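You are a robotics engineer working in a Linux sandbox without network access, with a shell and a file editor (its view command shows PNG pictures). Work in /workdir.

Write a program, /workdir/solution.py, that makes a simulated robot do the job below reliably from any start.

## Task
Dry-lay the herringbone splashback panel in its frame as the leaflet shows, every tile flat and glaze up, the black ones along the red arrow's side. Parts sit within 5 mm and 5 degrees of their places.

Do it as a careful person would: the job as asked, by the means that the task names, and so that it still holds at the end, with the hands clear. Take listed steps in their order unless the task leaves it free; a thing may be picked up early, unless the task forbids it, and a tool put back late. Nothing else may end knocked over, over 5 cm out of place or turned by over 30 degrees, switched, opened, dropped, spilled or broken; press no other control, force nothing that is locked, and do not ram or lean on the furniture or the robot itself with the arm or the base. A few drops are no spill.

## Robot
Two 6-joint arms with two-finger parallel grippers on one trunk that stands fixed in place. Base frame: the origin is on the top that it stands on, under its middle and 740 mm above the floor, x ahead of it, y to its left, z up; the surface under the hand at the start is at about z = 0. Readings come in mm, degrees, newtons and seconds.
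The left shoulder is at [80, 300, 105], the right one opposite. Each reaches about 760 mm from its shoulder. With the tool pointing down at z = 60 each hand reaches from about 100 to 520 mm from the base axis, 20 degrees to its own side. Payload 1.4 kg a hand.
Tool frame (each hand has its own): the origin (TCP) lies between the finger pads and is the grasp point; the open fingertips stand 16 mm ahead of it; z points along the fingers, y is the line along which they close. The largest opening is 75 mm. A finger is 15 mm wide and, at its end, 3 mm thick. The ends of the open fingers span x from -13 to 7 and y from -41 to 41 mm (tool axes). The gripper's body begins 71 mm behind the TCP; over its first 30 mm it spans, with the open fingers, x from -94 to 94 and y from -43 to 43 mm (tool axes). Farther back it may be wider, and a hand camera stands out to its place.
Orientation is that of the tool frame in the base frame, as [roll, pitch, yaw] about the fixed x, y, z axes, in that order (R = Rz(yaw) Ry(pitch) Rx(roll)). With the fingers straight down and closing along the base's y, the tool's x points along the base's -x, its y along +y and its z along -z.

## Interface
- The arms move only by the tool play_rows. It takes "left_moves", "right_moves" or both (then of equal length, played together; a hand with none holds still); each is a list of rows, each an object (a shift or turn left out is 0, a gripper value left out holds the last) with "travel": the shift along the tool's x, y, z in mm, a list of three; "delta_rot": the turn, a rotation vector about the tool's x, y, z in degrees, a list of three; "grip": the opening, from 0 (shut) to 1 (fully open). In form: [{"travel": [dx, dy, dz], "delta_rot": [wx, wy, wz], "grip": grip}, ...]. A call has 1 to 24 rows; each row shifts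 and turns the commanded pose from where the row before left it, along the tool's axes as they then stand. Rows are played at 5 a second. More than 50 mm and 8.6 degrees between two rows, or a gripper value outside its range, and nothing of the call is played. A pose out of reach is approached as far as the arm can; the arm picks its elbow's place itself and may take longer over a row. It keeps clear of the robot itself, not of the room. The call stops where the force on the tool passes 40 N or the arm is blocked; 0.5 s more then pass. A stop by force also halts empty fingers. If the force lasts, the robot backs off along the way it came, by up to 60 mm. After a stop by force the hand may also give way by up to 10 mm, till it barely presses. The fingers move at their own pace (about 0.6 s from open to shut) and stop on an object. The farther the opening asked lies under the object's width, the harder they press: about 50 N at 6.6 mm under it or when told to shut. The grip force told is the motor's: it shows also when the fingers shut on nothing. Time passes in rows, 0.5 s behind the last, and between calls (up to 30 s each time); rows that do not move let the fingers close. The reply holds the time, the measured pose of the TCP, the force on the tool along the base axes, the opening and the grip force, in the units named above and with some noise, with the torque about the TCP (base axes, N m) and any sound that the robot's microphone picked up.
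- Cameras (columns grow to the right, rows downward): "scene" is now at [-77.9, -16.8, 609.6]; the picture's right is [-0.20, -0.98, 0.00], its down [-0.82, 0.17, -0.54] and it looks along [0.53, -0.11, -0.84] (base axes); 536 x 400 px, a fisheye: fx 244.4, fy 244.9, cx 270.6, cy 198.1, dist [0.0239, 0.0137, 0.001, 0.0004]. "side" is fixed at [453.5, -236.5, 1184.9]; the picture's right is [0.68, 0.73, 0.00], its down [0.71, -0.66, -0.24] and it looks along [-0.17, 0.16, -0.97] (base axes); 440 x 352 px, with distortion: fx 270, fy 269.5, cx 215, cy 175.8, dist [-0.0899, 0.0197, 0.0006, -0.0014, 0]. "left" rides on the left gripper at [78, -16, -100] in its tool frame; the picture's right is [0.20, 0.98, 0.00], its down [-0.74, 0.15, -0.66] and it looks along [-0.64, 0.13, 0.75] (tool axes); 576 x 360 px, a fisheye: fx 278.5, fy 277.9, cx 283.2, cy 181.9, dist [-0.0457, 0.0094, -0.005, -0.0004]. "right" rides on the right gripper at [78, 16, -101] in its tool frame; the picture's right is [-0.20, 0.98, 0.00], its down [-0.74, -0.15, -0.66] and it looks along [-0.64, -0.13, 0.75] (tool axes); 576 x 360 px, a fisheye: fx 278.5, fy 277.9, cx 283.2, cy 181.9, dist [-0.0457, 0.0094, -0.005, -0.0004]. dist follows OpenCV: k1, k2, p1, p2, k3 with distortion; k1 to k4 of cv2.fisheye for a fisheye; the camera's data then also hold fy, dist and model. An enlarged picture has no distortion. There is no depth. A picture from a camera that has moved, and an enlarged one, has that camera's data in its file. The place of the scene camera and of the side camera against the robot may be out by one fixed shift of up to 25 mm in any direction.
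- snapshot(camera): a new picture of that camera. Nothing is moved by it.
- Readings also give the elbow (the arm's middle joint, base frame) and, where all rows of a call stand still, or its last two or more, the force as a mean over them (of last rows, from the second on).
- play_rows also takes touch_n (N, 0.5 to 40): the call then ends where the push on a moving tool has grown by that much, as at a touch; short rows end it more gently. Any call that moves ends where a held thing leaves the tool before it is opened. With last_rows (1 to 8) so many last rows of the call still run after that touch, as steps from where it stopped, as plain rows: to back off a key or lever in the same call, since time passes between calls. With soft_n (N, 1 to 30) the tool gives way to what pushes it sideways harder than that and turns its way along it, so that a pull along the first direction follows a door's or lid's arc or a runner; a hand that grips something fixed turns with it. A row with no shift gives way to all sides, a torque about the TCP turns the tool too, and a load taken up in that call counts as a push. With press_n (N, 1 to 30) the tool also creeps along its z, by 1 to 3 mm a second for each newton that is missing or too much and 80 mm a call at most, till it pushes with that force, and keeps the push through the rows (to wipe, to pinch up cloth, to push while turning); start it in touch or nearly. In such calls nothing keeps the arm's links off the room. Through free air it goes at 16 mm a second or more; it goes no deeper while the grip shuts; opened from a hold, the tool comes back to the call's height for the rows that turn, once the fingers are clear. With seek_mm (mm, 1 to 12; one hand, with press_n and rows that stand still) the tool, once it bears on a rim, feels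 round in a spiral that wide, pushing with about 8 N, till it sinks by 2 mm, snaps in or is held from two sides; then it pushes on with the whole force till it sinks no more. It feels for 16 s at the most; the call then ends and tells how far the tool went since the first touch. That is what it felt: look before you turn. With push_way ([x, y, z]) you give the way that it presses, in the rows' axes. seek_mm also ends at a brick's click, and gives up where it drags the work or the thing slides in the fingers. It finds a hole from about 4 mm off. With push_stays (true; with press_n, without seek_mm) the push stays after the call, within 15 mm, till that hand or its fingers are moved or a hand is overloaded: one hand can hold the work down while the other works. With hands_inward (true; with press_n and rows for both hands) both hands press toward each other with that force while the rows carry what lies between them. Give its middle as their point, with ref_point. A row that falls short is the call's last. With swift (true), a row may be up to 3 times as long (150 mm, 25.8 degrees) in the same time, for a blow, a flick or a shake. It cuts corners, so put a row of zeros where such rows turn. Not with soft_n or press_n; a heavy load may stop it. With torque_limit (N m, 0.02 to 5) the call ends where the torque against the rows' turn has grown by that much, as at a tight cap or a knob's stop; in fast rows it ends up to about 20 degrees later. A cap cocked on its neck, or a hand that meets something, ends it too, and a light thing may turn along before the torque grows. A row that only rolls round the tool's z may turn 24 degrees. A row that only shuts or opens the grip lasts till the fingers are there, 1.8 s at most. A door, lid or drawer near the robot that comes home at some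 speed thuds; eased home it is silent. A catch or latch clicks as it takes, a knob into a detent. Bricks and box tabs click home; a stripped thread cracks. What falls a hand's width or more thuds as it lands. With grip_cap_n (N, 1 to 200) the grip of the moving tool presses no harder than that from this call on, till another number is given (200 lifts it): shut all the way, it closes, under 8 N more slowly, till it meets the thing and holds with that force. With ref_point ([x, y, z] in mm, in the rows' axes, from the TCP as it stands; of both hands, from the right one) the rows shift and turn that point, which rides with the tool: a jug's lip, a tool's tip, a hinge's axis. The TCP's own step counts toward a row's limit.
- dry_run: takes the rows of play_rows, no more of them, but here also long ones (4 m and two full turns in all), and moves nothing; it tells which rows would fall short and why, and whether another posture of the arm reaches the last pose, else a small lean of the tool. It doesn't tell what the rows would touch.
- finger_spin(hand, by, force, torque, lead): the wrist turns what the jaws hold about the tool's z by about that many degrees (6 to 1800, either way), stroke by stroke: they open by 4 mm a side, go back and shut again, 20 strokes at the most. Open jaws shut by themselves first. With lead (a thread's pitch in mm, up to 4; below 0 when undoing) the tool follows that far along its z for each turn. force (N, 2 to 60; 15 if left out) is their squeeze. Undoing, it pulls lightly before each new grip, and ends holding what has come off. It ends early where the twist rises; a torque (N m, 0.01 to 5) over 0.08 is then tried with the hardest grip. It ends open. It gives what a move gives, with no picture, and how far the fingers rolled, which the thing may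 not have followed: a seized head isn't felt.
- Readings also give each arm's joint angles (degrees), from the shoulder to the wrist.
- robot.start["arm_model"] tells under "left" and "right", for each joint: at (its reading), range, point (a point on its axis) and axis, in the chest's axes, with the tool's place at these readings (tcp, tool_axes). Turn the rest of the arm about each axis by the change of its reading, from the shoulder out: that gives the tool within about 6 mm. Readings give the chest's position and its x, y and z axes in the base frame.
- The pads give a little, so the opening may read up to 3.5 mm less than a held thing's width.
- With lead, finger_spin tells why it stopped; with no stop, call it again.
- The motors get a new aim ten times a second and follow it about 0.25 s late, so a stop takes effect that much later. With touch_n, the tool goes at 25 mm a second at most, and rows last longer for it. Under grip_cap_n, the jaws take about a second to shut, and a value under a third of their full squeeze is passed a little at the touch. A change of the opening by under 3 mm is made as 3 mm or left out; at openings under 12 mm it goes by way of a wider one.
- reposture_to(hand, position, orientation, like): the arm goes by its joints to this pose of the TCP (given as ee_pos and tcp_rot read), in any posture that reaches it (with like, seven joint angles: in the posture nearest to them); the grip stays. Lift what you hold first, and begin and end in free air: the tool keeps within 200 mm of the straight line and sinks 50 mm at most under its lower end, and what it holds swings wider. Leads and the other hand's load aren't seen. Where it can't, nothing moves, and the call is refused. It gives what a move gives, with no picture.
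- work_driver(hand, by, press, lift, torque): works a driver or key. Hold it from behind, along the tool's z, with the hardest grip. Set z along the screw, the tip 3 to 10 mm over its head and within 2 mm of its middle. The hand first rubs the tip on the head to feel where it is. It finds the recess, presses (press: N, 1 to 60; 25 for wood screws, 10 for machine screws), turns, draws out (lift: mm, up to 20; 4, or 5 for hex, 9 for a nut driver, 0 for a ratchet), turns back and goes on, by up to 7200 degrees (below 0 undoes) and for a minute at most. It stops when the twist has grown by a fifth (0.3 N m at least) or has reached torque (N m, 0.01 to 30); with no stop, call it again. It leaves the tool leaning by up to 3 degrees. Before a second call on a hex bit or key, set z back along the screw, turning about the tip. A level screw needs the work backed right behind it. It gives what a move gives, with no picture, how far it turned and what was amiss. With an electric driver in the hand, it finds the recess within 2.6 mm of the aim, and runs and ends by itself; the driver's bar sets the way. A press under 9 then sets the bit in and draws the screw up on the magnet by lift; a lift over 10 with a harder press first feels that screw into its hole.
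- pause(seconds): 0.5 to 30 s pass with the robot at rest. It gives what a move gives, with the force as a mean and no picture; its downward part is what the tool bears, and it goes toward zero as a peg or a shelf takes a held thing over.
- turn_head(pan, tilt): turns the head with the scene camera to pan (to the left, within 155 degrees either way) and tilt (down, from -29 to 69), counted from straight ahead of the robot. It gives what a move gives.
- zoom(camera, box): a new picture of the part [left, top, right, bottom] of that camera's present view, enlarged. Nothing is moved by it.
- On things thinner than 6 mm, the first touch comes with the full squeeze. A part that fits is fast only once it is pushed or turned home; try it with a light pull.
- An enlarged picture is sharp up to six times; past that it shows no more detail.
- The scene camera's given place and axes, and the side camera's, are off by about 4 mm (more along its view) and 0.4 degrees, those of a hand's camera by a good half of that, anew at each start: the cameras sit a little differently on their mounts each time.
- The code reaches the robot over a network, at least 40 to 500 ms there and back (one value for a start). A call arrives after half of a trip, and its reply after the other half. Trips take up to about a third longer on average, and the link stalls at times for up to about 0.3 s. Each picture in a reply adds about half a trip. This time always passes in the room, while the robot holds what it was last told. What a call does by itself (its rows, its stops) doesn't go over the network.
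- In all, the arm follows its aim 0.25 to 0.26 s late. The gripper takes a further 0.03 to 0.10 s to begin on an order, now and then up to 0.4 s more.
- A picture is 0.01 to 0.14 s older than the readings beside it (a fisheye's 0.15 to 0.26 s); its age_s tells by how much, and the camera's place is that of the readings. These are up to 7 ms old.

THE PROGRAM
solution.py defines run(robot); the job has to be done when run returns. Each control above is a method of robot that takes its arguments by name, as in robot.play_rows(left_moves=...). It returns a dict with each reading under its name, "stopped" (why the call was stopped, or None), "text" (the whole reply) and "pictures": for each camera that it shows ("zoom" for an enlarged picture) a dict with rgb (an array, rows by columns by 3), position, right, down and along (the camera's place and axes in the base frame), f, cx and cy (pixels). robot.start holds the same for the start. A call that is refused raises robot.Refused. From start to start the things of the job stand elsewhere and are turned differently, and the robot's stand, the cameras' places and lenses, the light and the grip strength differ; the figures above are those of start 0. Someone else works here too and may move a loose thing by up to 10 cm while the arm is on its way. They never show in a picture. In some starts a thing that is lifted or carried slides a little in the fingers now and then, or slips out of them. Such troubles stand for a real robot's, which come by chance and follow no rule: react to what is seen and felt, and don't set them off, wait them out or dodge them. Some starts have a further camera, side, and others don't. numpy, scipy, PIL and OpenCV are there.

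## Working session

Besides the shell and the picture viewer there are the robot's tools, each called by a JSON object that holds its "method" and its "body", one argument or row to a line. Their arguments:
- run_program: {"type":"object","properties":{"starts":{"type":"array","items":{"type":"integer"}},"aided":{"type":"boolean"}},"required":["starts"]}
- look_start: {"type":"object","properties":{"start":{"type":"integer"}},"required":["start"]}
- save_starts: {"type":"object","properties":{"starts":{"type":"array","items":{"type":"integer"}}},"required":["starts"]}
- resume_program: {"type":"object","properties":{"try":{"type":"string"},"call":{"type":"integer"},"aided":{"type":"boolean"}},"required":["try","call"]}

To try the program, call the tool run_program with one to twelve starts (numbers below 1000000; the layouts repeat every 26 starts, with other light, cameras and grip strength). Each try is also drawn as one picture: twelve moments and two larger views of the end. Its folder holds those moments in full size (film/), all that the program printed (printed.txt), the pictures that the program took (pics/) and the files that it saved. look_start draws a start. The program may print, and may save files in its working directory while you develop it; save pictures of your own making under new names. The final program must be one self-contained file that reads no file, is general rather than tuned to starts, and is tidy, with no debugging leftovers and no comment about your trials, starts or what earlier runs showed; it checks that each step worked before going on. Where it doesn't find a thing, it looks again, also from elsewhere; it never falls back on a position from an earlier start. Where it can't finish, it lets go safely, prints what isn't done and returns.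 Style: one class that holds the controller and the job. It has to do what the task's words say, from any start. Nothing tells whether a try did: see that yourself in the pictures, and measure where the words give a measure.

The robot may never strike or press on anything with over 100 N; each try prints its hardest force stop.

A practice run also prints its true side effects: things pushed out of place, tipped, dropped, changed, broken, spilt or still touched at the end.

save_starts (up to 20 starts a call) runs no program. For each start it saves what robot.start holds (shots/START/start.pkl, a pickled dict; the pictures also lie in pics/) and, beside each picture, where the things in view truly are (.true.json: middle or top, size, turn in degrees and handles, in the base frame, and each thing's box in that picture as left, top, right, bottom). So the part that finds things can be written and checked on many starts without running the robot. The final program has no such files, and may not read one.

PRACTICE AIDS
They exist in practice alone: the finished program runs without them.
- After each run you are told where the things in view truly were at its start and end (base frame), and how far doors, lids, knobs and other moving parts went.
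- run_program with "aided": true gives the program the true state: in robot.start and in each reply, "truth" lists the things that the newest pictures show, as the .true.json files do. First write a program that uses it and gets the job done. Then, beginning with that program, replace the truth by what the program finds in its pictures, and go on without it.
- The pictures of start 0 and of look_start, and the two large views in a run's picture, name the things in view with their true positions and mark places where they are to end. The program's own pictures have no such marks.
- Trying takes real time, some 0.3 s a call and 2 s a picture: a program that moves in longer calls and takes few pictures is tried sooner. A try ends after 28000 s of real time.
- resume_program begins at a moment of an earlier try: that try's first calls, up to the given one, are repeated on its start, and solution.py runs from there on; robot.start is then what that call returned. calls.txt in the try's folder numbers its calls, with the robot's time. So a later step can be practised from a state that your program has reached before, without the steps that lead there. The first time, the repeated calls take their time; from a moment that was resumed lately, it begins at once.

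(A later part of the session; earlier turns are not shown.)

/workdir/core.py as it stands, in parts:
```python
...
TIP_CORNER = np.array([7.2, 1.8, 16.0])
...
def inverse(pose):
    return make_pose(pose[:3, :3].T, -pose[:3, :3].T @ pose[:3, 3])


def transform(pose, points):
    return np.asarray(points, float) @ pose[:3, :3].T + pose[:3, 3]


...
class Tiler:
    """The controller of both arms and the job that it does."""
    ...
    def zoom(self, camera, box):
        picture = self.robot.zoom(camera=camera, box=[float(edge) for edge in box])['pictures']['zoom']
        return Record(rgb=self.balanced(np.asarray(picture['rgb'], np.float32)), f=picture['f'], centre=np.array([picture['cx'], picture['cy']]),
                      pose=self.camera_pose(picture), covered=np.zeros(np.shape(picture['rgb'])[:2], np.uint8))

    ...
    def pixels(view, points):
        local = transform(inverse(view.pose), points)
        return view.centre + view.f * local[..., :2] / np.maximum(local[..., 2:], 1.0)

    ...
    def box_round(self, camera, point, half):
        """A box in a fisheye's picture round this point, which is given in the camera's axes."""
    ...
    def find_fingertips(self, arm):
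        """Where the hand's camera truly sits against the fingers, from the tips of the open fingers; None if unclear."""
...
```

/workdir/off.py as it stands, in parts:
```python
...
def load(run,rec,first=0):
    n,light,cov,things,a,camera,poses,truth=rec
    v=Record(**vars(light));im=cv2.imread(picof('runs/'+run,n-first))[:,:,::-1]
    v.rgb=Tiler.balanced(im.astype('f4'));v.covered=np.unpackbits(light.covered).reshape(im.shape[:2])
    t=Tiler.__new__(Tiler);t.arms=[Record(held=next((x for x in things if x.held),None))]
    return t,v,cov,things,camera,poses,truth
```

```bash
cd /workdir && cat src/f_job.py dev.py ed.py off.py dbg.py
```

```text
    # ---------------------------------------------------------------- handling a tile

    def approach(self, arm, tile, tool_in_tile, opening):
        """Brings the hand above a tile and makes sure that the tile is still where the map has it."""
        mapped = tile.pose
        self.take_turn(arm)
        self.travel(arm, self.raised(arm, tile.pose @ tool_in_tile, HOVER), opening)
        result = self.look(arm, tile, explore=150 if tile.slot is None else 0)
        if result.focus < 0.5 or not any(tile is other for other in self.tiles):
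            tile.failures += 1
            raise RuntimeError(f'the {tile.kind} tile is not where it was')
        if self.misplacement(tile, mapped) > 5:
            self.move_to(arm, self.raised(arm, tile.pose @ tool_in_tile, 22))
            self.look(arm, tile)

    def pick(self, arm, tile, pose, lean):
        """Grips a tile, seen as lying at this one of its alike poses, and lifts it."""
        width = TILE[tile.kind][1]
        tile.pose, grip = pose, self.grip(tile.kind, lean)
        self.approach(arm, tile, grip, width + 12)
        rooms = self.finger_room(tile, tile.pose)
        if not min(rooms) or not self.within_reach(arm, tile.pose @ grip, -2):
            tile.failures += 1
            raise RuntimeError(f'the {tile.kind} tile cannot be gripped as planned')
        left, right = ((room - 5) / 2 for room in rooms)
        grip = shift(0, (left - right) / 2) @ grip
        above = shift(0, 0, GRIP_DEPTH[tile.kind] + 7)
        self.move_to(arm, shift(0, 0, 3) @ above @ tile.pose @ grip, 12, width + left + right)
        if min(rooms) < 12:
            self.look(arm, tile)
        self.settle(arm, above @ tile.pose @ grip, np.clip(min(left, right) - 1, 0.8, 2.5), 3)
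        self.settle(arm, shift(0, 0, 0.6) @ tile.pose @ grip, 2.5, 1.6, lead=5)
        for _ in range(3):
            self.look(arm, tile)
            before = arm.reading
            arrived = self.settle(arm, tile.pose @ grip, 2.5, 1.1, lead=6)
            if size_of(change_between(before, arm.reading)) < 3.5:
                break
        if not arrived and change_between(self.true_pose(arm), tile.pose @ grip)[2] < -1.8:
            tile.failures += 1
            raise RuntimeError(f'the fingers did not get down beside the {tile.kind} tile')
        self.set_opening(arm, 0)
        if abs(arm.width - width + 0.5) > 4:
            tile.failures += 1
            self.set_opening(arm, width + left + right)
            raise RuntimeError(f'the fingers did not close on the {tile.kind} tile')
        cv2.fillConvexPoly(self.bench.bare.view(np.uint8), np.int32(self.cells(self.footprint(tile, margin=10))[::-1]).T, 1)
        arm.held, arm.hold, tile.spread = tile, inverse(self.true_pose(arm)) @ tile.pose, HELD
        arm.hold[1, 3] = 0
        arm.grasp = arm.hold
        self.move_by(arm, [0, 0, 16, 0, 0, 0], 6)
        if self.look(arm, tile).focus < 0.35:
            print(f'The {tile.kind} tile in the fingers is hard to see.')
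        self.rise(arm)

    def release(self, arm, by):
        """Opens the fingers by so much, and lifts the hand clear."""
        tile = arm.held
        self.relax(arm)
        tile.pose = self.true_pose(arm) @ arm.hold
        self.set_opening(arm, TILE[tile.kind][1] + by)
        self.let_go(arm)
        self.move_by(arm, [0, 0, 26, 0, 0, 0], 6.5)

    def put_down(self, arm, spot):
        """Sets the held tile on the bare bench."""
        tile = arm.held
        self.travel(arm, self.raised(arm, spot @ inverse(arm.hold), HOVER))
        self.look(arm, tile, explore=150)
        if any(gap(self.footprint(tile, spot), outline) < 6 for outline, _ in self.obstacles(tile)):
            raise RuntimeError('the spot for the tile is taken')
        self.move_to(arm, shift(0, 0, 8) @ spot @ inverse(arm.hold), 10)
        self.settle(arm, shift(0, 0, -1) @ spot @ inverse(arm.hold), 4, 1.5, lead=6, tries=3)
        self.release(arm, 14)
        tile.pose, tile.spread = flat(*tile.pose[:2, 3], yaw_of(tile.pose)), LOOSE
        self.look(arm, tile)
        self.rise(arm)

    def drag(self, arm, tile, press, goal):
        """Presses on a tile with the shut fingers and draws it along till it is at this pose or will go no farther."""
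        self.approach(arm, tile, press, 0)
        start = tile.pose
        way = change_between(start, goal)[:2]
        length = np.linalg.norm(way)
        self.move_to(arm, shift(0, 0, 9) @ start @ press, 12)
        self.settle(arm, shift(0, 0, 4) @ start @ press, 2, 2)
        self.move_by(arm, [0, 0, (-14 if tile.slot is None else -8) + change_between(self.true_pose(arm), start @ press)[2], 0, 0, 0], 4)
        first_tip, first_command, sent = transform(self.true_pose(arm), TIP_AHEAD * UP), arm.command, 0.0
        while sent < length + 22:
            gone = (transform(self.true_pose(arm), TIP_AHEAD * UP) - first_tip)[:2]
            if gone @ way / length > length:
                break
            astray = gone - way * (gone @ way) / length ** 2
            step = max(2.0, min(25.0, length + 4 - sent))
            sent += step
            if not self.move_by(arm, np.r_[way / length * step - 0.4 * astray * ramp(length, 8, 20), 0, 0, 0, 0], 4):
                break
        gone = transform(self.true_pose(arm), TIP_AHEAD * UP) - first_tip
        lag = (arm.command - first_command)[:2, 3] - gone[:2]
        self.move_by(arm, np.r_[-0.85 * lag, 0, 0, 0, 0], 6)
        self.move_by(arm, [0, 0, 28 + change_between(arm.command, arm.reading)[2], 0, 0, 0], 9)
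        tile.pose = shift(*gone[:2]) @ start

    # ---------------------------------------------------------------- laying a tile in the frame

    def plan_entry(self, tile, aim):
        """How a tile gets to its aim: it comes down a little aside, clear of its neighbours, and then slides up to them.

        Gives the aim, centred if it lies between two tiles; the shift aside; the least room there; whether that is over a batten.
        """
        def room(outlines, axis):
            own = self.footprint(tile, aim)
            low, high = -99.0, 99.0
            for outline in outlines:
                if min(own[:, 1 - axis].max() - outline[:, 1 - axis].min(), outline[:, 1 - axis].max() - own[:, 1 - axis].min()) > 7:
                    if outline[:, axis].mean() > own[:, axis].mean():
                        high = min(high, outline[:, axis].min() - own[:, axis].max())
                    else:
                        low = max(low, outline[:, axis].max() - own[:, axis].min())
            return low, high

        to_frame = inverse(self.frame.pose)
        tiles = [transform(to_frame, self.footprint(other)) for other in self.tiles if other.slot is not None and other is not tile]
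        battens = [transform(to_frame, outline) for outline in self.battens()]
        aside, least, over_batten = np.zeros(2), 4.5, np.zeros(2, bool)
        for axis in (0, 1):
            low, high = room(tiles + battens, axis)
            if high - low < 9:
                low, high = room(tiles, axis)
                over_batten[axis] = high - low >= 9
            if high - low < 9:
                aim = shift(*np.eye(2)[axis] * (low + high) / 2) @ aim
                least = min(least, (high - low) / 2)
            else:
                aside[axis] = np.clip(0, low + 4.5, high - 4.5)
        return Record(aim=aim, aside=aside, least=least, over_batten=over_batten)

    def guide(self, arm, goal, sideways, up, lead=8.0):
        """Brings the held tile to a pose in the frame's axes by eye; gives the change that it still misses by, in those axes."""
        for _ in range(3):
            self.settle(arm, self.frame.pose @ goal @ inverse(arm.hold), sideways, up, lead)
            before = self.true_pose(arm) @ arm.hold
            if not self.look(arm, arm.held).trusted:
                raise RuntimeError('the frame is not where it was')
            if size_of(change_between(before, arm.held.pose)) < 1.5 * sideways:
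                break
        self.settle(arm, self.frame.pose @ goal @ inverse(arm.hold), sideways, up, lead, tries=4)
        return change_between(inverse(self.frame.pose) @ self.true_pose(arm) @ arm.hold, goal)

    def lay(self, arm, slot, pose):
        """Lays the held tile in its place, which is this one of the place's alike poses."""
        tile, aim = arm.held, inverse(self.frame.pose) @ pose

        def tool_for(goal, height):
            return self.frame.pose @ shift(0, 0, height) @ goal @ inverse(arm.hold)

        self.travel(arm, self.raised(arm, tool_for(shift(*self.plan_entry(tile, aim).aside) @ aim, 0), HOVER - BOARD))
        for attempt in range(4):
            if not self.look(arm, tile).trusted:
                raise RuntimeError('the frame is not where it was')
            if not self.within_reach(arm, tool_for(aim, 6), -2):
                raise RuntimeError('the tile has turned in the fingers')
            entry = self.plan_entry(tile, aim)
            start, inward = shift(*entry.aside) @ entry.aim, -np.sign(entry.aside) * (np.abs(entry.aside) > 1)
            goal = shift(*inward * np.where(entry.over_batten, 1.3, 0.3)) @ entry.aim
            release = self.release_height(tile, tile.kind, self.frame.pose @ entry.aim, inverse(arm.hold))
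            slide = max(release + 1.2, BATTEN_TOP - BOARD + 2.2 if entry.over_batten.any() else 3)
            self.move_to(arm, tool_for(start, TILE['black'][2] + 5), 10)
            if entry.least < 4:
                self.guide(arm, shift(0, 0, 16) @ start, 1.0, 2)
                self.settle(arm, tool_for(start, 13.5), 0.8, 1.3)
            elif attempt:
                self.guide(arm, shift(0, 0, 19) @ start, 1.5, 2)
            else:
                self.settle(arm, tool_for(start, 19), 2, 2.5)
            self.settle(arm, tool_for(start, slide), 2.2, 1.3, lead=6, tries=4)
            self.guide(arm, shift(0, 0, slide) @ goal, 1.3, 1.6, lead=11 if entry.over_batten.any() else 7)
            self.settle(arm, tool_for(goal, release - 0.5), 1.8, 1.2, lead=6, tries=4)
            miss = change_between(inverse(self.frame.pose) @ self.true_pose(arm) @ arm.hold, shift(0, 0, release) @ entry.aim)
            if (np.where(inward, miss[:2] * inward, np.abs(miss[:2])) < 2 + attempt).all() and miss[2] > -2.2 - attempt / 2:
                break
            self.relax(arm)
            self.move_by(arm, [0, 0, 24, 0, 0, 0], 6)
        else:
            raise RuntimeError(f'the {tile.kind} tile does not go into its place')
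        self.release(arm, 9)
        tile.pose, tile.failures = flat(*tile.pose[:2, 3], yaw_of(tile.pose), BOARD), 0
        tile.slot, slot.tile = slot, tile
        self.inspect(arm, slot)

    def inspect(self, arm, slot):
        """Looks at a laid tile, from two places if need be, and notes whether it lies flat and in its place."""
        tile = slot.tile
        tile.spread = LOOSE if tile.kind == 'black' else ASKEW
        result = self.look(arm, tile)
        if result.focus < 0.6 or self.sticks_up(tile) > (0.8 if tile.kind == 'blue' else 2):
            if result.focus > 0.4 and tile.spread is ASKEW:
                tile.spread = 2 * result.focus_doubt
            tool = flat(*self.true_pose(arm)[:2, 3], yaw_of(arm.reading), HOVER + 24)
            stations = [tool @ shift(x, y) @ turn('y', 180 - lean) for lean in (0, 20) for x, y in ((75, 0), (30, 80), (30, -80), (-70, 0))]
            self.rise(arm)
            self.travel(arm, next((station for station in stations if self.within_reach(arm, station, 1)), self.true_pose(arm)))
            result = self.look(arm, tile)
        lies_flat = result.focus > 0.4 and self.sticks_up(tile) < 3.2
        if lies_flat:
            tile.pose = self.flattened(tile.pose, arm)
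        tile.spread = LAID if lies_flat else LOOSE if tile.kind == 'black' else ASKEW
        slot.done = lies_flat and self.misplacement(tile, self.frame.pose @ slot.place) < 4
        self.rise(arm)

    def sticks_up(self, tile):
        """How far the highest corner of a tile is off the frame's board."""
        return self.footprint(tile)[:, 2].max() - BOARD

    def flattened(self, pose, arm):
        """The pose flat on the frame's board that looks the same to this arm's camera."""
        eye, top = (self.true_pose(arm) @ arm.lens)[:3, 3], transform(pose, 12 * UP)
        return flat(*(eye + (top - eye) * (BOARD + 12 - eye[2]) / (top[2] - eye[2]))[:2], yaw_of(pose), BOARD)

    def nudge(self, tile, goal):
        """Draws a laid tile to this pose with the shut fingers."""
        plan = self.plan_press(tile, goal)
        if plan is None:
            raise RuntimeError(f'the {tile.kind} tile cannot be reached')
        self.drag(plan[1], tile, plan[2], goal)
        tile.pose = flat(*tile.pose[:2, 3], yaw_of(tile.pose), BOARD)
        self.inspect(plan[1], tile.slot)

    def correct(self, slot):
        """Draws a tile that lies off its place there, and one that rests on an edge toward its low side."""
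        tile = slot.tile
        goal = self.frame.pose @ slot.place
        if self.sticks_up(tile) > 3.2:
            downhill = tile.pose[:2, 2] / np.linalg.norm(tile.pose[:2, 2])
            goal = shift(*downhill * max(1.0, 3 - change_between(tile.pose, goal)[:2] @ downhill)) @ goal
        self.nudge(tile, make_pose(tile.pose[:3, :3], [*goal[:2, 3], tile.pose[2, 3]]))

    # ---------------------------------------------------------------- the job

    def make_room(self, slot):
        """Draws a neighbour aside if a place between two laid tiles has become too narrow; tells whether it did."""
        wanted = Record(kind=slot.kind, pose=self.frame.pose @ slot.aim)
        if self.plan_entry(wanted, slot.aim).least > 0.7 or slot.widened >= 2:
            return False
        slot.widened += 1
        near = [tile for tile in self.tiles if tile.slot is not None and gap(self.footprint(tile), self.footprint(wanted)) < 3
                and abs((inverse(wanted.pose) @ tile.pose)[0, 3]) < 40]
        tile = min(near, key=lambda tile: gap(self.footprint(tile), self.footprint(wanted)) - (tile.slot.place[1, 3] < slot.place[1, 3]))
        away = self.frame.pose[:2, 1] * np.sign(tile.slot.place[1, 3] - slot.place[1, 3])
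        self.nudge(tile, shift(*2.5 * away) @ tile.pose)
        return True

    def recover(self):
        """After a trouble: sets down what a hand still holds, and lifts both hands."""
        for arm in self.arms:
            self.rise(arm)
            if arm.held is not None:
                tile = arm.held
                tile.failures += 1
                spots = [pose for spot in self.free_spots(tile) for pose in self.alike_poses(tile.kind, spot)
                         if math.dist(spot[:2, 3], arm.base[:2]) < 480]
                spots.sort(key=lambda spot: size_of(change_between(tile.pose, spot)))
                self.put_down(arm, next(spot for spot in spots if self.strain(arm, spot @ inverse(arm.hold), 0) < 20))

    def work_on(self, slot):
        """Does the next thing that this place needs."""
        if slot.tile is not None:
            self.correct(slot)
            return
        if self.make_room(slot):
            return
        if slot.kind in self.missing() and not any(tile.kind == slot.kind and tile.slot is None for tile in self.tiles):
            self.survey()
            self.search(lambda: slot.kind not in self.missing())
        plan = self.plan(slot)
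        if plan is None:
            raise RuntimeError(f'no {slot.kind} tile is within reach')
        if plan.action == 'drag':
            self.drag(plan.arm, plan.tile, plan.press, plan.goal)
            plan.tile.failures = 0
            self.set_opening(plan.arm, 60)
            self.look(plan.arm, plan.tile, explore=150)
            return
        self.pick(plan.arm, plan.tile, plan.start, plan.lean)
        if plan.action == 'relay':
            self.put_down(plan.arm, plan.goal)
        else:
            self.lay(plan.arm, slot, plan.goal)

    def run(self):
        self.take_readings(self.robot.turn_head(pan=0, tilt=69))
        self.scene_pose = self.camera_pose(self.robot.snapshot(camera='scene')['pictures']['scene'])
        self.survey()
        self.search(lambda: not self.missing())
        self.lay_panel()

    def lay_panel(self):
        for slot in self.slots:
            for _ in range(8):
                if slot.done:
                    break
                try:
                    self.work_on(slot)
                except RuntimeError as trouble:
                    print(f'{slot.name}: {trouble}')
                    if any(tile.lost for tile in self.tiles):
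                        for arm in self.arms:
                            self.hand_view(arm)
                        self.survey()
                        return
                    self.recover()
            else:
                return
        for arm in self.arms:
            self.park(arm)


def run(robot):
    Tiler(robot).run()


# ======================================================================= development wrapper
import pickle, traceback, time, os
np.set_printoptions(precision=1, suppress=True, linewidth=200)
LOG = open('log.txt', 'w')
FITS = open('fits.pkl', 'wb')
RESUME = None


class Proxy:
    def __init__(self, robot):
        self.r, self.n, self.time, self.truth, self.last = robot, 0, 0, [], None
        self.start, self.Refused = robot.start, robot.Refused

    def __getattr__(self, name):
        def call(**kw):
            self.n += 1
            reply = getattr(self.r, name)(**kw)
            self.time = reply.get('time', self.time)
            if reply.get('truth'):
                self.truth = reply['truth']
            if name == 'play_rows':
                self.last = reply
                odd = [k for k in reply if 'reach' in k or 'sound' in k or 'heard' in k]
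                if reply['stopped'] or odd:
                    log('   !!', self.n, reply['stopped'], [(k[:24], str(reply[k])[:90]) for k in odd])
            return reply
        return call


def log(*a):
    print(*a, file=LOG, flush=True)


def overlay(view, res, k=1):
    im = np.ascontiguousarray(np.clip(view.rgb[:, :, ::-1], 0, 255).astype('u1'))
    e = res.edges
    for u, f, a, m, n, sc in zip(e.pixels, e.found, e.agrees, e.miss, e.normal, e.scale):
        p = u + m * sc * n
        cv2.circle(im, tuple(int(x) for x in np.clip(p, -999, 9999) * 16), 17, (0, 255, 0) if a else (0, 0, 255) if f else (255, 0, 255), -1, cv2.LINE_AA, 4)
    return im


def P(pose):
    r = np.degrees(Rotation.from_matrix(pose[:3, :3] @ turn('z', -yaw_of(pose))[:3, :3]).as_rotvec())
    return f'({pose[0,3]:.1f},{pose[1,3]:.1f},{pose[2,3]:.1f}|{yaw_of(pose):.1f}' + (f' t{tilt_of(pose):.1f})' if 0.3 < tilt_of(pose) < 90 else ')')


def C(c):
    return f'[{c[0]:.1f} {c[1]:.1f} {c[2]:.1f}|{np.degrees(c[3]):.1f} {np.degrees(c[4]):.1f} {np.degrees(c[5]):.1f}]'


class Dev(Tiler):
    depth = 0

    def true_of(self, tile):
        best = None
        for t in self.robot.truth:
            if tile.kind in t['name']:
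                d = math.dist(t['centre'][:2], tile.pose[:2, 3])
                if d < 45 and (best is None or d < best[0]):
                    best = d, t
        if best is None:
            return ''
        t = best[1]
        c = transform(tile.pose, [0, 0, TILE[tile.kind][2] / 2])
        return f" est-true {c - np.array(t['centre'])} {wrapped(yaw_of(tile.pose) - t['yaw'], 90):.1f}"

    def look(self, arm, focus=None, *a, **k):
        before = None if focus is None else (self.true_pose(arm) @ arm.hold if focus is arm.held else focus.pose)
        r = super().look(arm, focus, *a, **k)
        n = self.robot.n
        cv2.imwrite(f'L{n:04d}.jpg', overlay(r.view, r), [1, 85])
        s = f'{"  " * self.depth}look {n} {arm.name[0]} tr={int(r.trusted)} d{C(r.change)} sd{np.sqrt(np.diag(r.covariance))[:3]} n={r.edges.agrees.sum()}/{len(r.edges.agrees)}'
        if focus is not None:
            s += f' foc={r.focus:.2f} {P(focus.pose)} moved{C(change_between(before, focus.pose))}' + self.true_of(focus)
            if focus.slot is not None:
                s += ' off' + C(change_between(self.frame.pose @ focus.slot.place, min(self.alike_poses(focus.kind, focus.pose), key=lambda p: abs(wrapped(yaw_of(p) - yaw_of(self.frame.pose @ focus.slot.place))))))
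        log(s)
        return r

    def fit(self, view, pivot, covariance, things, *a, **k):
        light = Record(**{key: v for key, v in vars(view).items() if key not in ('rgb', 'covered')}, covered=np.packbits(view.covered))
        r = super().fit(view, pivot, covariance, things, *a, **k)
        if hasattr(view, 'tool') and len(things) > 1:
            pickle.dump((self.robot.n, light, covariance, [Record(kind=t.kind, pose=t.pose, spread=t.spread, held=any(t is arm.held for arm in self.arms)) for t in things], a, r.camera, r.poses, self.robot.truth), FITS)
            FITS.flush()
        return r

    def settle(self, arm, goal, *a, **k):
        n = self.robot.n
        ok = super().settle(arm, goal, *a, **k)
        log(f'{"  " * self.depth}settle {n}+{self.robot.n - n} ok={int(ok)} miss{C(change_between(self.true_pose(arm), goal))} lead{change_between(arm.reading, arm.command)[:3]}')
        return ok

    def set_opening(self, arm, opening):
        super().set_opening(arm, opening)
        log(f'{"  " * self.depth}opening {opening:.1f} -> {arm.width}', P(self.true_pose(arm) @ arm.hold) if arm.held is not None else '')

    def work_on(self, slot):
        robot, self.robot = self.robot, None
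        pickle.dump((dict(vars(self)), robot.start), open(f'S{robot.n:04d}.pkl', 'wb')) if SAVE else None
        self.robot = robot
        log(f'=== {self.robot.n} t={self.robot.time:.0f} {slot.name}')
        try:
            return super().work_on(slot)
        except RuntimeError as e:
            log('TROUBLE', self.robot.n, e)
            raise


def traced(name, describe=None):
    def method(self, *a, **k):
        def d(x):
            if isinstance(x, np.ndarray):
                return P(x) if x.shape == (4, 4) else str(x)
            return getattr(x, 'name', None) or (x.kind + P(x.pose) if hasattr(x, 'kind') else str(x)[:20])
        log('  ' * self.depth + f'{name} {self.robot.n}', *map(d, a))
        self.depth += 1
        try:
            r = getattr(Tiler, name)(self, *a, **k)
        finally:
            self.depth -= 1
        if describe:
            log('  ' * self.depth + '->', describe(self, r))
        return r
    setattr(Dev, name, method)


for name in ('pick', 'put_down', 'drag', 'lay', 'calibrate', 'recover', 'correct', 'nudge'):
    if hasattr(Tiler, name):
        traced(name)
traced('inspect', lambda s, r: [sl.done for sl in s.slots].count(True))
for name in ('survey', 'search'):
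    traced(name, lambda s, r: f'frame {P(s.frame.pose)} missing {s.missing()} ' + ' '.join(t.kind[:3] + P(t.pose) for t in s.tiles if t.slot is None))
SAVE = True


def job(t):
    t.lay_panel()


def run(robot):
    proxy = Proxy(robot)
    t0 = time.time()
    try:
        if RESUME:
            state, proxy.start = pickle.load(open('/workdir/runs/' + RESUME, 'rb'))
            proxy.n = int(RESUME[-8:-4])
            t = Dev.__new__(Dev)
            vars(t).update(state)
            t.robot = proxy
            for arm in t.arms:
                vars(arm).setdefault('grasp', arm.hold)
            for tile in t.tiles:
                tile.spread = next((s for s in (LOOSE, LAID, HELD, ASKEW) if np.allclose(s, tile.spread)), tile.spread)
            job(t)
        else:
            t = Dev(proxy)
            t.run()
    except Exception:
        traceback.print_exc()
        log(traceback.format_exc())
    print('calls', proxy.n, 'time', proxy.time, 'real', round(time.time() - t0), 'done', sum(s.done for s in t.slots))
    log('frame', P(t.frame.pose))
def sub(f,a,b,n=1):
    f=f if '.' in f else [x for x in __import__('glob').glob('/workdir/src/'+f+'*.py')][0]
    s=open(f).read();assert s.count(a)>=1,(f,a);assert n==0 or s.count(a)==1,('many',f,a);open(f,'w').write(s.replace(a,b))
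def cut(f,a,b,new):
    """replace from the start of a up to the start of b"""
    f=f if '.' in f else [x for x in __import__('glob').glob('/workdir/src/'+f+'*.py')][0]
    s=open(f).read();i=s.index(a);j=s.index(b,i+1) if b else len(s);open(f,'w').write(s[:i]+new+s[j:])
"""offline access to saved fits"""
import pickle,numpy as np,cv2,importlib,math
import core
from core import *
from dbg import *
np.set_printoptions(precision=2,suppress=True,linewidth=200)
def fits(run):
    out={}
    with open(f'runs/{run}/fits.pkl','rb') as f:
        while True:
            try:r=pickle.load(f)
            except Exception:break
            out.setdefault(r[0],[]).append(r)
    return out
def load(run,rec,first=0):
    n,light,cov,things,a,camera,poses,truth=rec
    v=Record(**vars(light));im=cv2.imread(picof('runs/'+run,n-first))[:,:,::-1]
    v.rgb=Tiler.balanced(im.astype('f4'));v.covered=np.unpackbits(light.covered).reshape(im.shape[:2])
    t=Tiler.__new__(Tiler);t.arms=[Record(held=next((x for x in things if x.held),None))]
    return t,v,cov,things,camera,poses,truth
import numpy as np,cv2
def overlay(t,view,res,k=1):
    im=cv2.resize(np.clip(view.rgb[:,:,::-1],0,255).astype('u1'),None,fx=k,fy=k,interpolation=cv2.INTER_CUBIC);e=res.edges
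    for u,f,a,m,n,sc in zip(e.pixels,e.found,e.agrees,e.miss,e.normal,e.scale):
        p=u+m*sc*n
        cv2.circle(im,tuple(int(x) for x in ((p+.5)*k-.5)*16),17,(0,255,0) if a else (0,0,255) if f else (255,0,255),-1,cv2.LINE_AA,4)
    return im
def lines(res,i):
    e=res.edges;s=''
    for l in np.unique(e.line[e.owner==i]):
        m=e.line==l;g=m&e.found
        s+=f"{e.signal[m][0]}:{-np.median(e.miss[g]) if g.any() else 9:+.2f}({(m&e.agrees).sum()}/{g.sum()}/{m.sum()}) "
    return s
import glob
def picof(run,call):
    calls=[int(l.split()[0]) for l in open(f'{run}/calls.txt') if l.split()[-1]=='zoom' and l.split()[0].isdigit()]
    fs=sorted(glob.glob(f'{run}/pics/*zoom.png'),key=lambda f:int(f.split('/')[-1].split('_')[0]))
    return fs[calls.index(call)-len(calls)]
```

```bash
cd /workdir && ls runs | tail -8 && ls runs/020_start2 runs/020_start2/pics | head -60 && cat runs/020_start2/log.txt | cut -c1-250 | head -30 && cat runs/020_start2/pics/*zoom.json | head -c 900; head -30 runs/020_start2/calls.txt
```

```text
016_start18
017_start18
018_start18
019_start18
020_start1
020_start2
020_start3
020_start4
runs/020_start2:
L0018.jpg
L0020.jpg
L0023.jpg
L0025.jpg
L0037.jpg
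L0039.jpg
L0041.jpg
L0044.jpg
calls.txt
film
film.png
fits.pkl
log.txt
pics
printed.txt
solution.py

runs/020_start2/pics:
000_left.json
000_left.png
000_right.json
000_right.png
000_scene.json
000_scene.png
000_side.json
000_side.png
002_scene.json
002_scene.png
006_zoom.json
006_zoom.png
007_zoom.json
007_zoom.png
008_zoom.json
008_zoom.png
009_zoom.json
009_zoom.png
010_zoom.json
010_zoom.png
011_zoom.json
011_zoom.png
012_zoom.json
012_zoom.png
016_zoom.json
016_zoom.png
018_zoom.json
018_zoom.png
021_zoom.json
021_zoom.png
022_zoom.json
022_zoom.png
024_zoom.json
024_zoom.png
028_zoom.json
028_zoom.png
031_zoom.json
031_zoom.png
035_zoom.json
035_zoom.png
037_zoom.json
survey 2
-> frame (332.9,141.1,-0.0|-0.1) missing {'green'} gre(108.4,97.0,-0.0|80.4) blu(526.9,-72.6,0.0|13.0) whi(235.4,-369.2,0.0|119.7) whi(344.6,-195.0,0.0|91.2) whi(246.5,-88.5,0.0|171.8) gre(610.9,444.1,0.0|21.0) whi(388.9,-81.8,0.0|-1.8) blu(519.8,257
search 11 <function Tiler.run.
  calibrate 11 left
    look 18 l tr=1 d[14.4 -8.9 0.1|0.1 -2.6 0.4] sd[1.  0.3 0.9] n=318/334
    look 20 l tr=1 d[1.1 1.6 -1.1|0.6 -0.4 -0.2] sd[0.2 0.5 0.7] n=289/289
  look 23 l tr=0 d[0.0 0.0 0.0|0.0 0.0 0.0] sd[5.2 3.7 3.4] n=0/0
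  look 25 l tr=0 d[0.0 0.0 0.0|0.0 0.0 0.0] sd[4.2 4.  1.9] n=0/0
  calibrate 26 right
    look 37 r tr=1 d[11.8 -6.5 -1.4|-0.4 -0.8 -0.9] sd[0.6 0.6 0.4] n=340/361
    look 39 r tr=1 d[3.0 0.9 1.7|0.4 -0.0 -0.1] sd[0.7 0.7 0.4] n=269/270
  look 41 r tr=1 d[3.5 -0.9 0.9|0.9 -1.1 -0.1] sd[3.4 3.5 2. ] n=53/53
  look 44 l tr=1 d[0.1 1.2 -0.3|-0.7 0.0 0.1] sd[3.  2.9 2.1] n=49/49
   !! 47 None [('right hand out of reach,', 'row 19 (row 19: the arm would meet the other arm; short by 5.0 mm and 1.0 degrees)')]
   !! 48 None [('right hand out of reach,', 'row 1 (row 1: the arm would meet the other arm; short by 22.0 mm and 3.0 degrees)')]
   !! 49 None [('right hand out of reach,', 'row 1 (row 1: the arm would meet the other arm; short by 23.0 mm and 3.0 degrees)')]
Traceback (most recent call last):
  File "solution.py", line 1615, in run
    t.run()
    ~~~~~^^
  File "solution.py", line 1429, in run
    self.search(lambda: not self.missing())
    ~~~~~~~~~~~^^^^^^^^^^^^^^^^^^^^^^^^^^^^
  File "solution.py", line 1576, in method
    r = getattr(Tiler, name)(self, *a, **k)
  File "solution.py", line 885, in search
    self.travel(arm, tool)
    ~~~~~~~~~~~^^^^^^^^^^^
  File "solution.py", line 384, in travel
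    raise RuntimeError(f'the {arm.name} arm did not get where it was sent')
{"position": [-94.6, -0.1, 594.6], "right": [-0.001, -1.0, 0.0], "down": [-0.9322, 0.001, -0.3619], "along": [0.3619, -0.0004, -0.9322], "f": 211.1, "cx": 83.2, "cy": 83.2, "age_s": 0.212}{"position": [-94.6, -0.1, 594.6], "right": [-0.001, -1.0, 0.0], "down": [-0.9322, 0.001, -0.3619], "along": [0.3619, -0.0004, -0.9322], "f": 592.4, "cx": 268.1, "cy": 148.8, "age_s": 0.229}{"position": [-94.6, -0.1, 594.6], "right": [-0.001, -1.0, 0.0], "down": [-0.9322, 0.001, -0.3619], "along": [0.3619, -0.0004, -0.9322], "f": 211.3, "cx": 452.9, "cy": 82.8, "age_s": 0.213}{"position": [-94.6, -0.1, 594.6], "right": [-0.001, -1.0, 0.0], "down": [-0.9322, 0.001, -0.3619], "along": [0.3619, -0.0004, -0.9322], "f": 242.2, "cx": 16.5, "cy": 519.1, "age_s": 0.231}{"position": [-94.6, -0.1, 594.6], "right": [-0.001, -1.0, 0.0], "down": [-0.9322, 0.001, -0.3619], "along": [0.3619, -0.0004, -0.9322], "f": 531 1.3 s turn_head
2 1.6 s snapshot
3 5.5 s play_rows
4 9.3 s play_rows
5 9.6 s zoom
6 10.1 s zoom
7 10.5 s zoom
8 11.0 s zoom
9 11.4 s zoom
10 11.9 s zoom
11 14.8 s zoom
12 22.6 s play_rows
13 22.9 s zoom
14 26.9 s play_rows
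15 27.1 s zoom
16 31.1 s play_rows
17 31.4 s zoom
18 31.9 s zoom
19 35.6 s play_rows
20 35.9 s zoom
21 41.7 s play_rows
22 44.7 s play_rows
23 45.0 s zoom
24 47.9 s play_rows
25 48.3 s zoom
26 50.6 s play_rows
27 55.6 s play_rows
28 55.9 s zoom
29 57.9 s play_rows
30 58.2 s zoom
```

```bash
cd /workdir && for s in 3 4; do cut -c1-200 runs/020_start$s/log.txt | grep -v '^ *File\|^ *~\|^    [a-z]*\.\|^    r =\|^    raise'; done
cat > t10.py <<'E'
import json,glob,sys,pickle,numpy as np,cv2
from core import *
np.set_printoptions(precision=2,suppress=True,linewidth=200)
class R:
    pass
for run in sys.argv[1:]:
    print(run)
    d='runs/'+run+'/pics/'
    s=int(run.split('start')[1]);start=pickle.load(open(f'shots/{s}/start.pkl','rb'))
    for f in sorted(glob.glob(d+'*zoom.json'))[:40]:
        j=json.load(open(f));im=cv2.imread(f[:-4]+'png')[:,:,::-1]
        if j['position'][2]>400:continue
        if im.shape[0]!=im.shape[1] or abs(j['f']-start['pictures']['left']['f'])>400: continue
        print(f[-14:],im.shape,j['f'],j['cx'],j['cy'],j['position'])
E
python3 t10.py 020_start3 | head -30
```

```text
survey 2
-> frame (338.2,-250.3,-0.0|-0.5) missing {'white'} gre(188.2,208.1,0.0|41.2) blu(538.1,-92.4,0.0|59.6) blu(624.3,77.2,0.0|70.3) gre(398.7,-19.9,-0.0|2.4) gre(388.1,76.3,0.0|153.8) whi(393.0,-490.6,0.
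search 11 <function Tiler.run.
  calibrate 11 right
    look 18 r tr=1 d[25.5 -1.5 -2.0|-1.7 -0.1 2.4] sd[0.3 0.3 0.7] n=265/279
    look 20 r tr=1 d[-0.4 -0.0 -0.1|-0.2 -0.0 0.1] sd[0.3 0.4 0.5] n=249/257
  look 23 r tr=0 d[0.0 0.0 0.0|0.0 0.0 0.0] sd[9.9 7.1 3.4] n=0/0
  look 25 r tr=1 d[2.9 0.0 -0.5|1.4 -1.6 0.4] sd[2.1 0.9 0.8] n=147/169
  look 27 r tr=1 d[0.6 0.8 -1.1|0.2 -0.5 -0.0] sd[0.5 0.4 0.6] n=284/295
  calibrate 28 left
    look 34 l tr=1 d[14.7 -12.0 -5.9|-2.2 -0.5 -1.5] sd[0.4 0.4 0.6] n=311/318
    look 36 l tr=1 d[0.3 0.9 -0.3|-0.1 -0.1 0.2] sd[1.4 0.8 0.6] n=244/262
  look 38 l tr=0 d[0.0 0.0 0.0|0.0 0.0 0.0] sd[8.4 7.3 2.4] n=0/0
   !! 40 None [('left hand out of reach, ', 'row 17 (row 17: the arm would meet the other arm; short by 25.0 mm and 3.0 degrees)')]
   !! 41 None [('left hand out of reach, ', 'row 1 (row 1: the arm would meet the other arm; short by 30.0 mm and 4.0 degrees)')]
   !! 42 None [('left hand out of reach, ', 'row 1 (row 1: the arm would meet the other arm; short by 30.0 mm and 4.0 degrees)')]
Traceback (most recent call last):
RuntimeError: the left arm did not get where it was sent

frame (338.2,-250.3,-0.0|-0.5)
survey 2
-> frame (282.1,-209.7,-0.0|-0.4) missing {'black', 'white'} blu(319.3,199.8,0.0|11.3) gre(422.5,24.0,0.0|81.5) blu(456.7,-382.9,0.0|10.8) whi(427.1,-559.5,0.0|169.7) whi(513.2,-666.7,0.0|168.9) gre(2
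search 11 <function Tiler.run.
  calibrate 11 right
    look 20 r tr=1 d[9.8 -9.0 -0.4|0.9 1.1 -4.8] sd[0.5 0.4 0.8] n=267/299
    look 22 r tr=1 d[3.8 -1.1 1.5|0.5 -0.6 -0.4] sd[0.7 0.3 1.2] n=188/188
  look 24 r tr=1 d[0.9 0.8 0.3|0.2 -0.2 0.2] sd[3.1 2.7 2.5] n=32/32
  look 26 r tr=1 d[0.3 -0.3 0.4|-0.2 -0.3 -0.3] sd[1.9 2.1 1.4] n=117/117
  calibrate 27 left
  look 46 l tr=0 d[-2.1 -7.1 -0.2|-0.8 0.3 1.2] sd[16.5  7.1  6.4] n=4/9
  look 49 r tr=1 d[-1.6 -1.6 -0.0|0.2 -0.5 -0.2] sd[0.6 0.6 0.7] n=229/233
   !! 52 None [('left hand out of reach, ', 'row 20 (row 20: the arm would meet the other arm; short by 24.0 mm and 3.0 degrees)')]
   !! 53 None [('left hand out of reach, ', 'row 1 (row 1: the arm would meet the other arm; short by 28.0 mm and 3.0 degrees)')]
   !! 54 None [('left hand out of reach, ', 'row 1 (row 1: the arm would meet the other arm; short by 29.0 mm and 3.0 degrees)')]
Traceback (most recent call last):
RuntimeError: the left arm did not get where it was sent

frame (282.1,-209.7,-0.0|-0.4)
020_start3
/015_zoom.json (576, 576, 3) 495.6 295.8 400.5 [367.7, -394.2, 186.8]
/017_zoom.json (576, 576, 3) 495.6 295.8 400.5 [295.0, -80.3, 186.1]
/020_zoom.json (576, 576, 3) 495.6 295.8 400.5 [166.4, -82.9, 186.1]
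/021_zoom.json (576, 576, 3) 269.2 275.5 387.8 [166.4, -83.0, 186.1]
/023_zoom.json (576, 576, 3) 269.2 275.5 387.8 [99.7, -151.8, 186.2]
/027_zoom.json (576, 576, 3) 269.2 275.5 387.8 [256.0, -634.3, 173.2]
/030_zoom.json (576, 576, 3) 269.2 275.5 387.8 [172.8, -487.5, 200.6]
/032_zoom.json (576, 576, 3) 269.2 275.5 387.8 [126.7, -407.4, 198.9]
/037_zoom.json (576, 576, 3) 496.2 280.8 399.4 [294.6, 79.6, 184.9]
/039_zoom.json (576, 576, 3) 496.2 280.8 399.4 [207.3, 13.4, 185.7]
/040_zoom.json (576, 576, 3) 269.2 275.5 387.8 [207.3, 13.4, 185.7]
/043_zoom.json (576, 576, 3) 269.2 275.5 387.8 [152.5, 89.3, 191.7]
/046_zoom.json (576, 576, 3) 269.2 275.5 387.8 [128.6, 402.1, 206.9]
```

```bash
cd /workdir && cat > t10.py <<'E'
import json,glob,sys,pickle,numpy as np,cv2
from core import *
np.set_printoptions(precision=2,suppress=True,linewidth=200)
crops=[]
for run in sys.argv[1:]:
    d='runs/'+run+'/pics/'
    s=int(run.split('start')[1]);start=pickle.load(open(f'shots/{s}/start.pkl','rb'))
    rb=Record(start=start);t=Tiler(rb)
    for f in sorted(glob.glob(d+'*zoom.json'))[:60]:
        j=json.load(open(f));im=cv2.imread(f[:-4]+'png')[:,:,::-1]
        if j['position'][2]>400 or j['f']<400:continue
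        best=None
        for arm in t.arms:
            b=t.box_round(arm.name, transform(inverse(arm.mount), TIP_CORNER * [1, 0, 1]), 125)
        arm=t.arms[0] if j['cx']<288 else t.arms[1]
        rb.zoom=lambda **k:{'pictures':{'zoom':dict(j,rgb=im)}}
        p=t.find_fingertips(arm)
        print(run,f[-14:],arm.name,j['cx'],None if p is None else p-arm.mount[:3,3])
        v=t.zoom(arm.name,[0,0,1,1]);v.pose=arm.mount
        c=[]
        for side in (1,-1):
            x,y=t.pixels(v,(TIP_CORNER+[0,arm.width/2,0])*[1,side,1]).astype(int)
            cr=np.ascontiguousarray(im[y-45:y+45,x-45:x+45,::-1]);cv2.circle(cr,(45,45),1,(0,0,255),-1);c.append(cr)
        crops.append(np.hstack(c))
while len(crops)%5:crops.append(crops[0]*0)
cv2.imwrite('pics/z.png',cv2.resize(np.vstack([np.hstack(crops[i:i+5]) for i in range(0,len(crops),5)]),None,fx=1.7,fy=1.7))
E
python3 t10.py 020_start1 020_start2 020_start3 020_start4
```

```text
020_start1 /015_zoom.json left 280.6 None
020_start1 /019_zoom.json left 280.6 None
020_start1 /022_zoom.json left 280.6 None
020_start1 /024_zoom.json left 280.6 [3.19 2.64 1.33]
020_start1 /027_zoom.json left 280.6 [3.22 2.69 1.3 ]
020_start2 /016_zoom.json left 287.2 [ 0.74 -2.59 -1.5 ]
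020_start2 /018_zoom.json left 287.2 None
020_start2 /021_zoom.json left 287.2 [ 0.71 -2.63 -1.71]
020_start2 /035_zoom.json right 300.1 None
020_start2 /037_zoom.json right 300.1 None
020_start2 /039_zoom.json right 300.1 [-4.11 -4.82  2.7 ]
020_start2 /042_zoom.json right 300.1 None
020_start2 /044_zoom.json right 300.1 [-3.96 -4.74  2.96]
020_start3 /015_zoom.json right 295.8 [-0.53 -1.08  0.66]
020_start3 /017_zoom.json right 295.8 None
020_start3 /020_zoom.json right 295.8 [-0.71 -1.05  0.7 ]
020_start3 /037_zoom.json left 280.8 [-1.35  1.39  0.79]
020_start3 /039_zoom.json left 280.8 [-1.33  1.4   0.75]
020_start4 /015_zoom.json right 298.8 None
020_start4 /018_zoom.json right 298.8 None
020_start4 /020_zoom.json right 298.8 [-1.39 -0.08  2.68]
020_start4 /022_zoom.json right 298.8 [-1.47 -0.12  2.83]
020_start4 /036_zoom.json left 282.7 None
020_start4 /038_zoom.json left 282.7 None
020_start4 /040_zoom.json left 282.7 None
020_start4 /043_zoom.json left 282.7 None
020_start4 /045_zoom.json left 282.7 None
020_start4 /047_zoom.json left 282.7 None
020_start4 /050_zoom.json left 282.7 None
020_start4 /052_zoom.json left 282.7 None
```

View /workdir/pics/z.png

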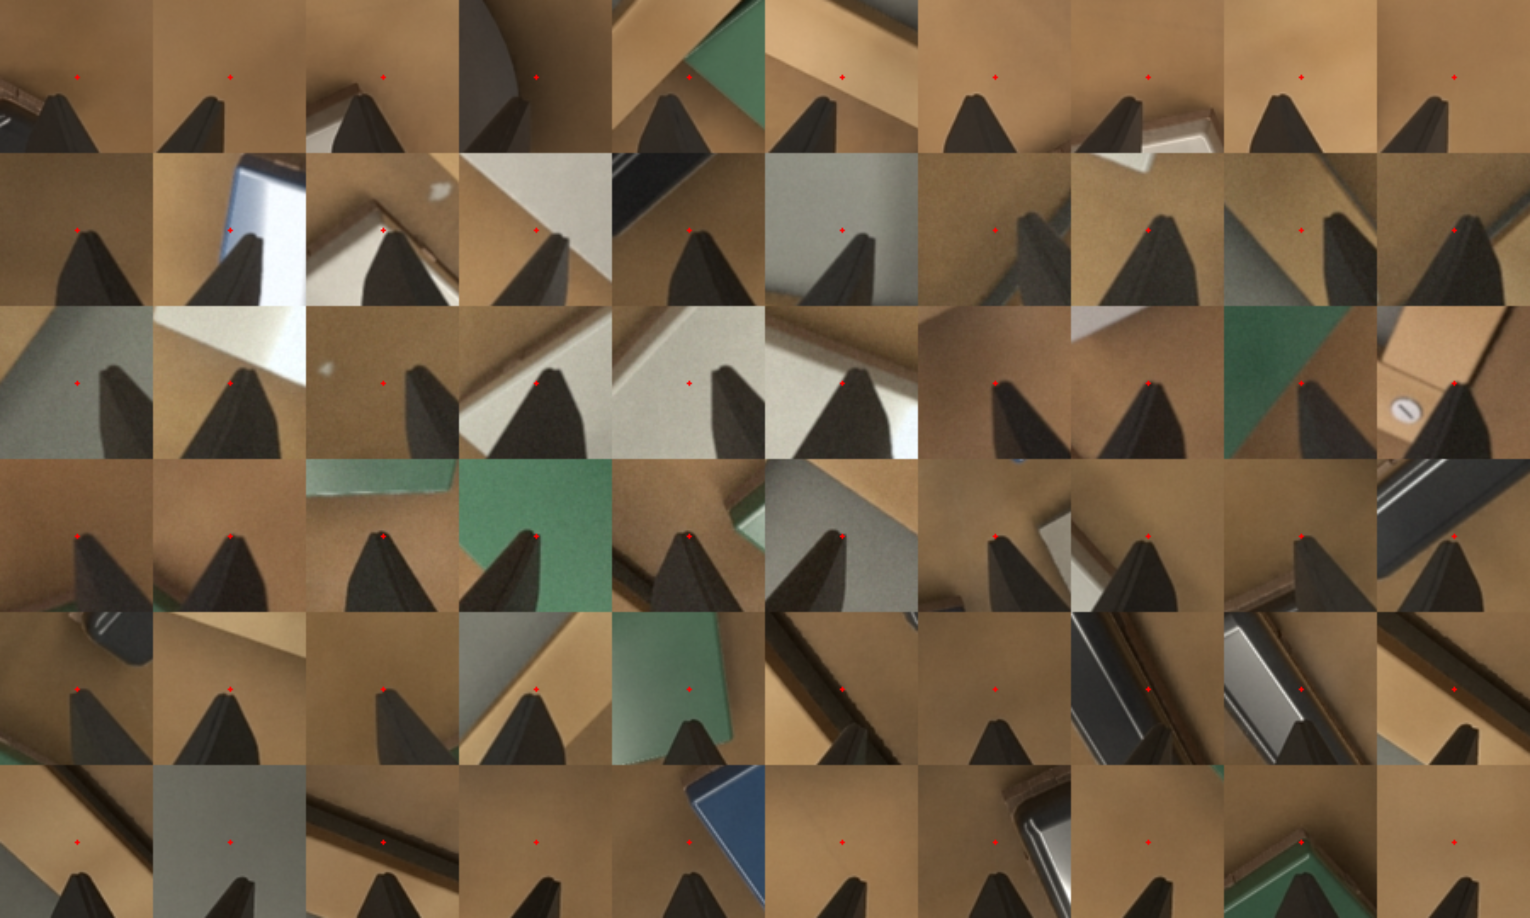

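```bash
cd /workdir && grep -n -B6 -A8 "cannot be gripped" runs/020_start1/log.txt | cut -c1-220; sed -n 2p runs/020_start1/log.txt; nproc; free -g | head -2
```

```text
172-    look 278 l tr=1 d[-0.6 0.4 1.1|-0.3 -0.0 0.1] sd[0.9 0.5 0.3] n=317/387 foc=1.00 (303.1,375.5,10.8|0.2 t1.3) moved[-1.2 -0.6 1.4|-1.3 -0.1 0.0] est-true [-8.9 -2.4  1.8] 0.2 off[0.3 -1.0 1.4|-1.3 -0.1 0.1]
173-    look 280 l tr=1 d[1.3 -0.7 -0.2|0.5 -0.1 -0.2] sd[0.5 0.4 0.4] n=361/381 foc=1.00 (303.2,375.7,10.4|-0.1 t1.3) moved[0.2 0.2 -0.4|0.1 -0.1 -0.3] est-true [-8.8 -2.2  1.4] -0.1 off[0.5 -0.8 1.0|-1.2 -0.2 -0.2]
174-  -> 6
175-=== 280 t=374 blue tile (column 3, row 2)
176-pick 280 left blue(438.3,423.7,-0.0|6.4) (438.3,423.7,-0.0|96.4) 0
177-  look 282 l tr=1 d[-1.7 -0.1 0.8|-0.5 -0.1 -0.3] sd[0.3 0.6 0.5] n=364/370 foc=1.00 (439.4,423.9,-0.0|96.4) moved[1.1 0.2 0.0|-0.0 0.0 -0.0] est-true [-7.6 -2.1 -0. ] 0.4
178:TROUBLE 282 the blue tile cannot be gripped as planned
179-recover 282
180-=== 282 t=379 blue tile (column 3, row 2)
181-pick 282 left blue(162.0,-1.5,0.0|54.9) (162.0,-1.5,0.0|-35.1) 0
182-  look 284 l tr=1 d[2.3 -1.3 -1.7|0.5 -0.4 0.3] sd[0.6 1.  1. ] n=144/185 foc=0.75 (164.1,-0.9,0.0|-34.6) moved[2.1 0.6 0.0|-0.0 -0.0 0.5]
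183-TROUBLE 284 the blue tile is not where it was
184-recover 284
185-=== 284 t=385 blue tile (column 3, row 2)
186-pick 284 left blue(511.7,592.6,0.0|65.5) (511.7,592.6,0.0|-24.5) 38
-> frame (261.9,298.4,-0.0|0.0) missing {'green'} whi(292.1,-58.0,0.0|160.4) whi(511.4,-132.1,0.0|140.7) gre(25.4,665.9,0.0|141.3) blu(548.9,19.2,-0.0|73.0) blu(64.2,122.8,0.0|15.5) blu(439.6,424.2,0.0|7.1) whi(329.7,82.0,0.0|173.9) whi(364.1,-202.6,0.0|93.9) whi(147.2,-21.3,0.0|54.9) blu(512.8,593.3,0.0|66.1) gre(336.2,530.2,-0.0|81.4) bla(67.1,-143.8,-0.0|18.6) bla(446.3,305.2,0.0|91.8) bla(398.3,648.9,0.0|20.2)
2
               total        used        free      shared  buff/cache   available
Mem:               3           0           3           0           0           3
```

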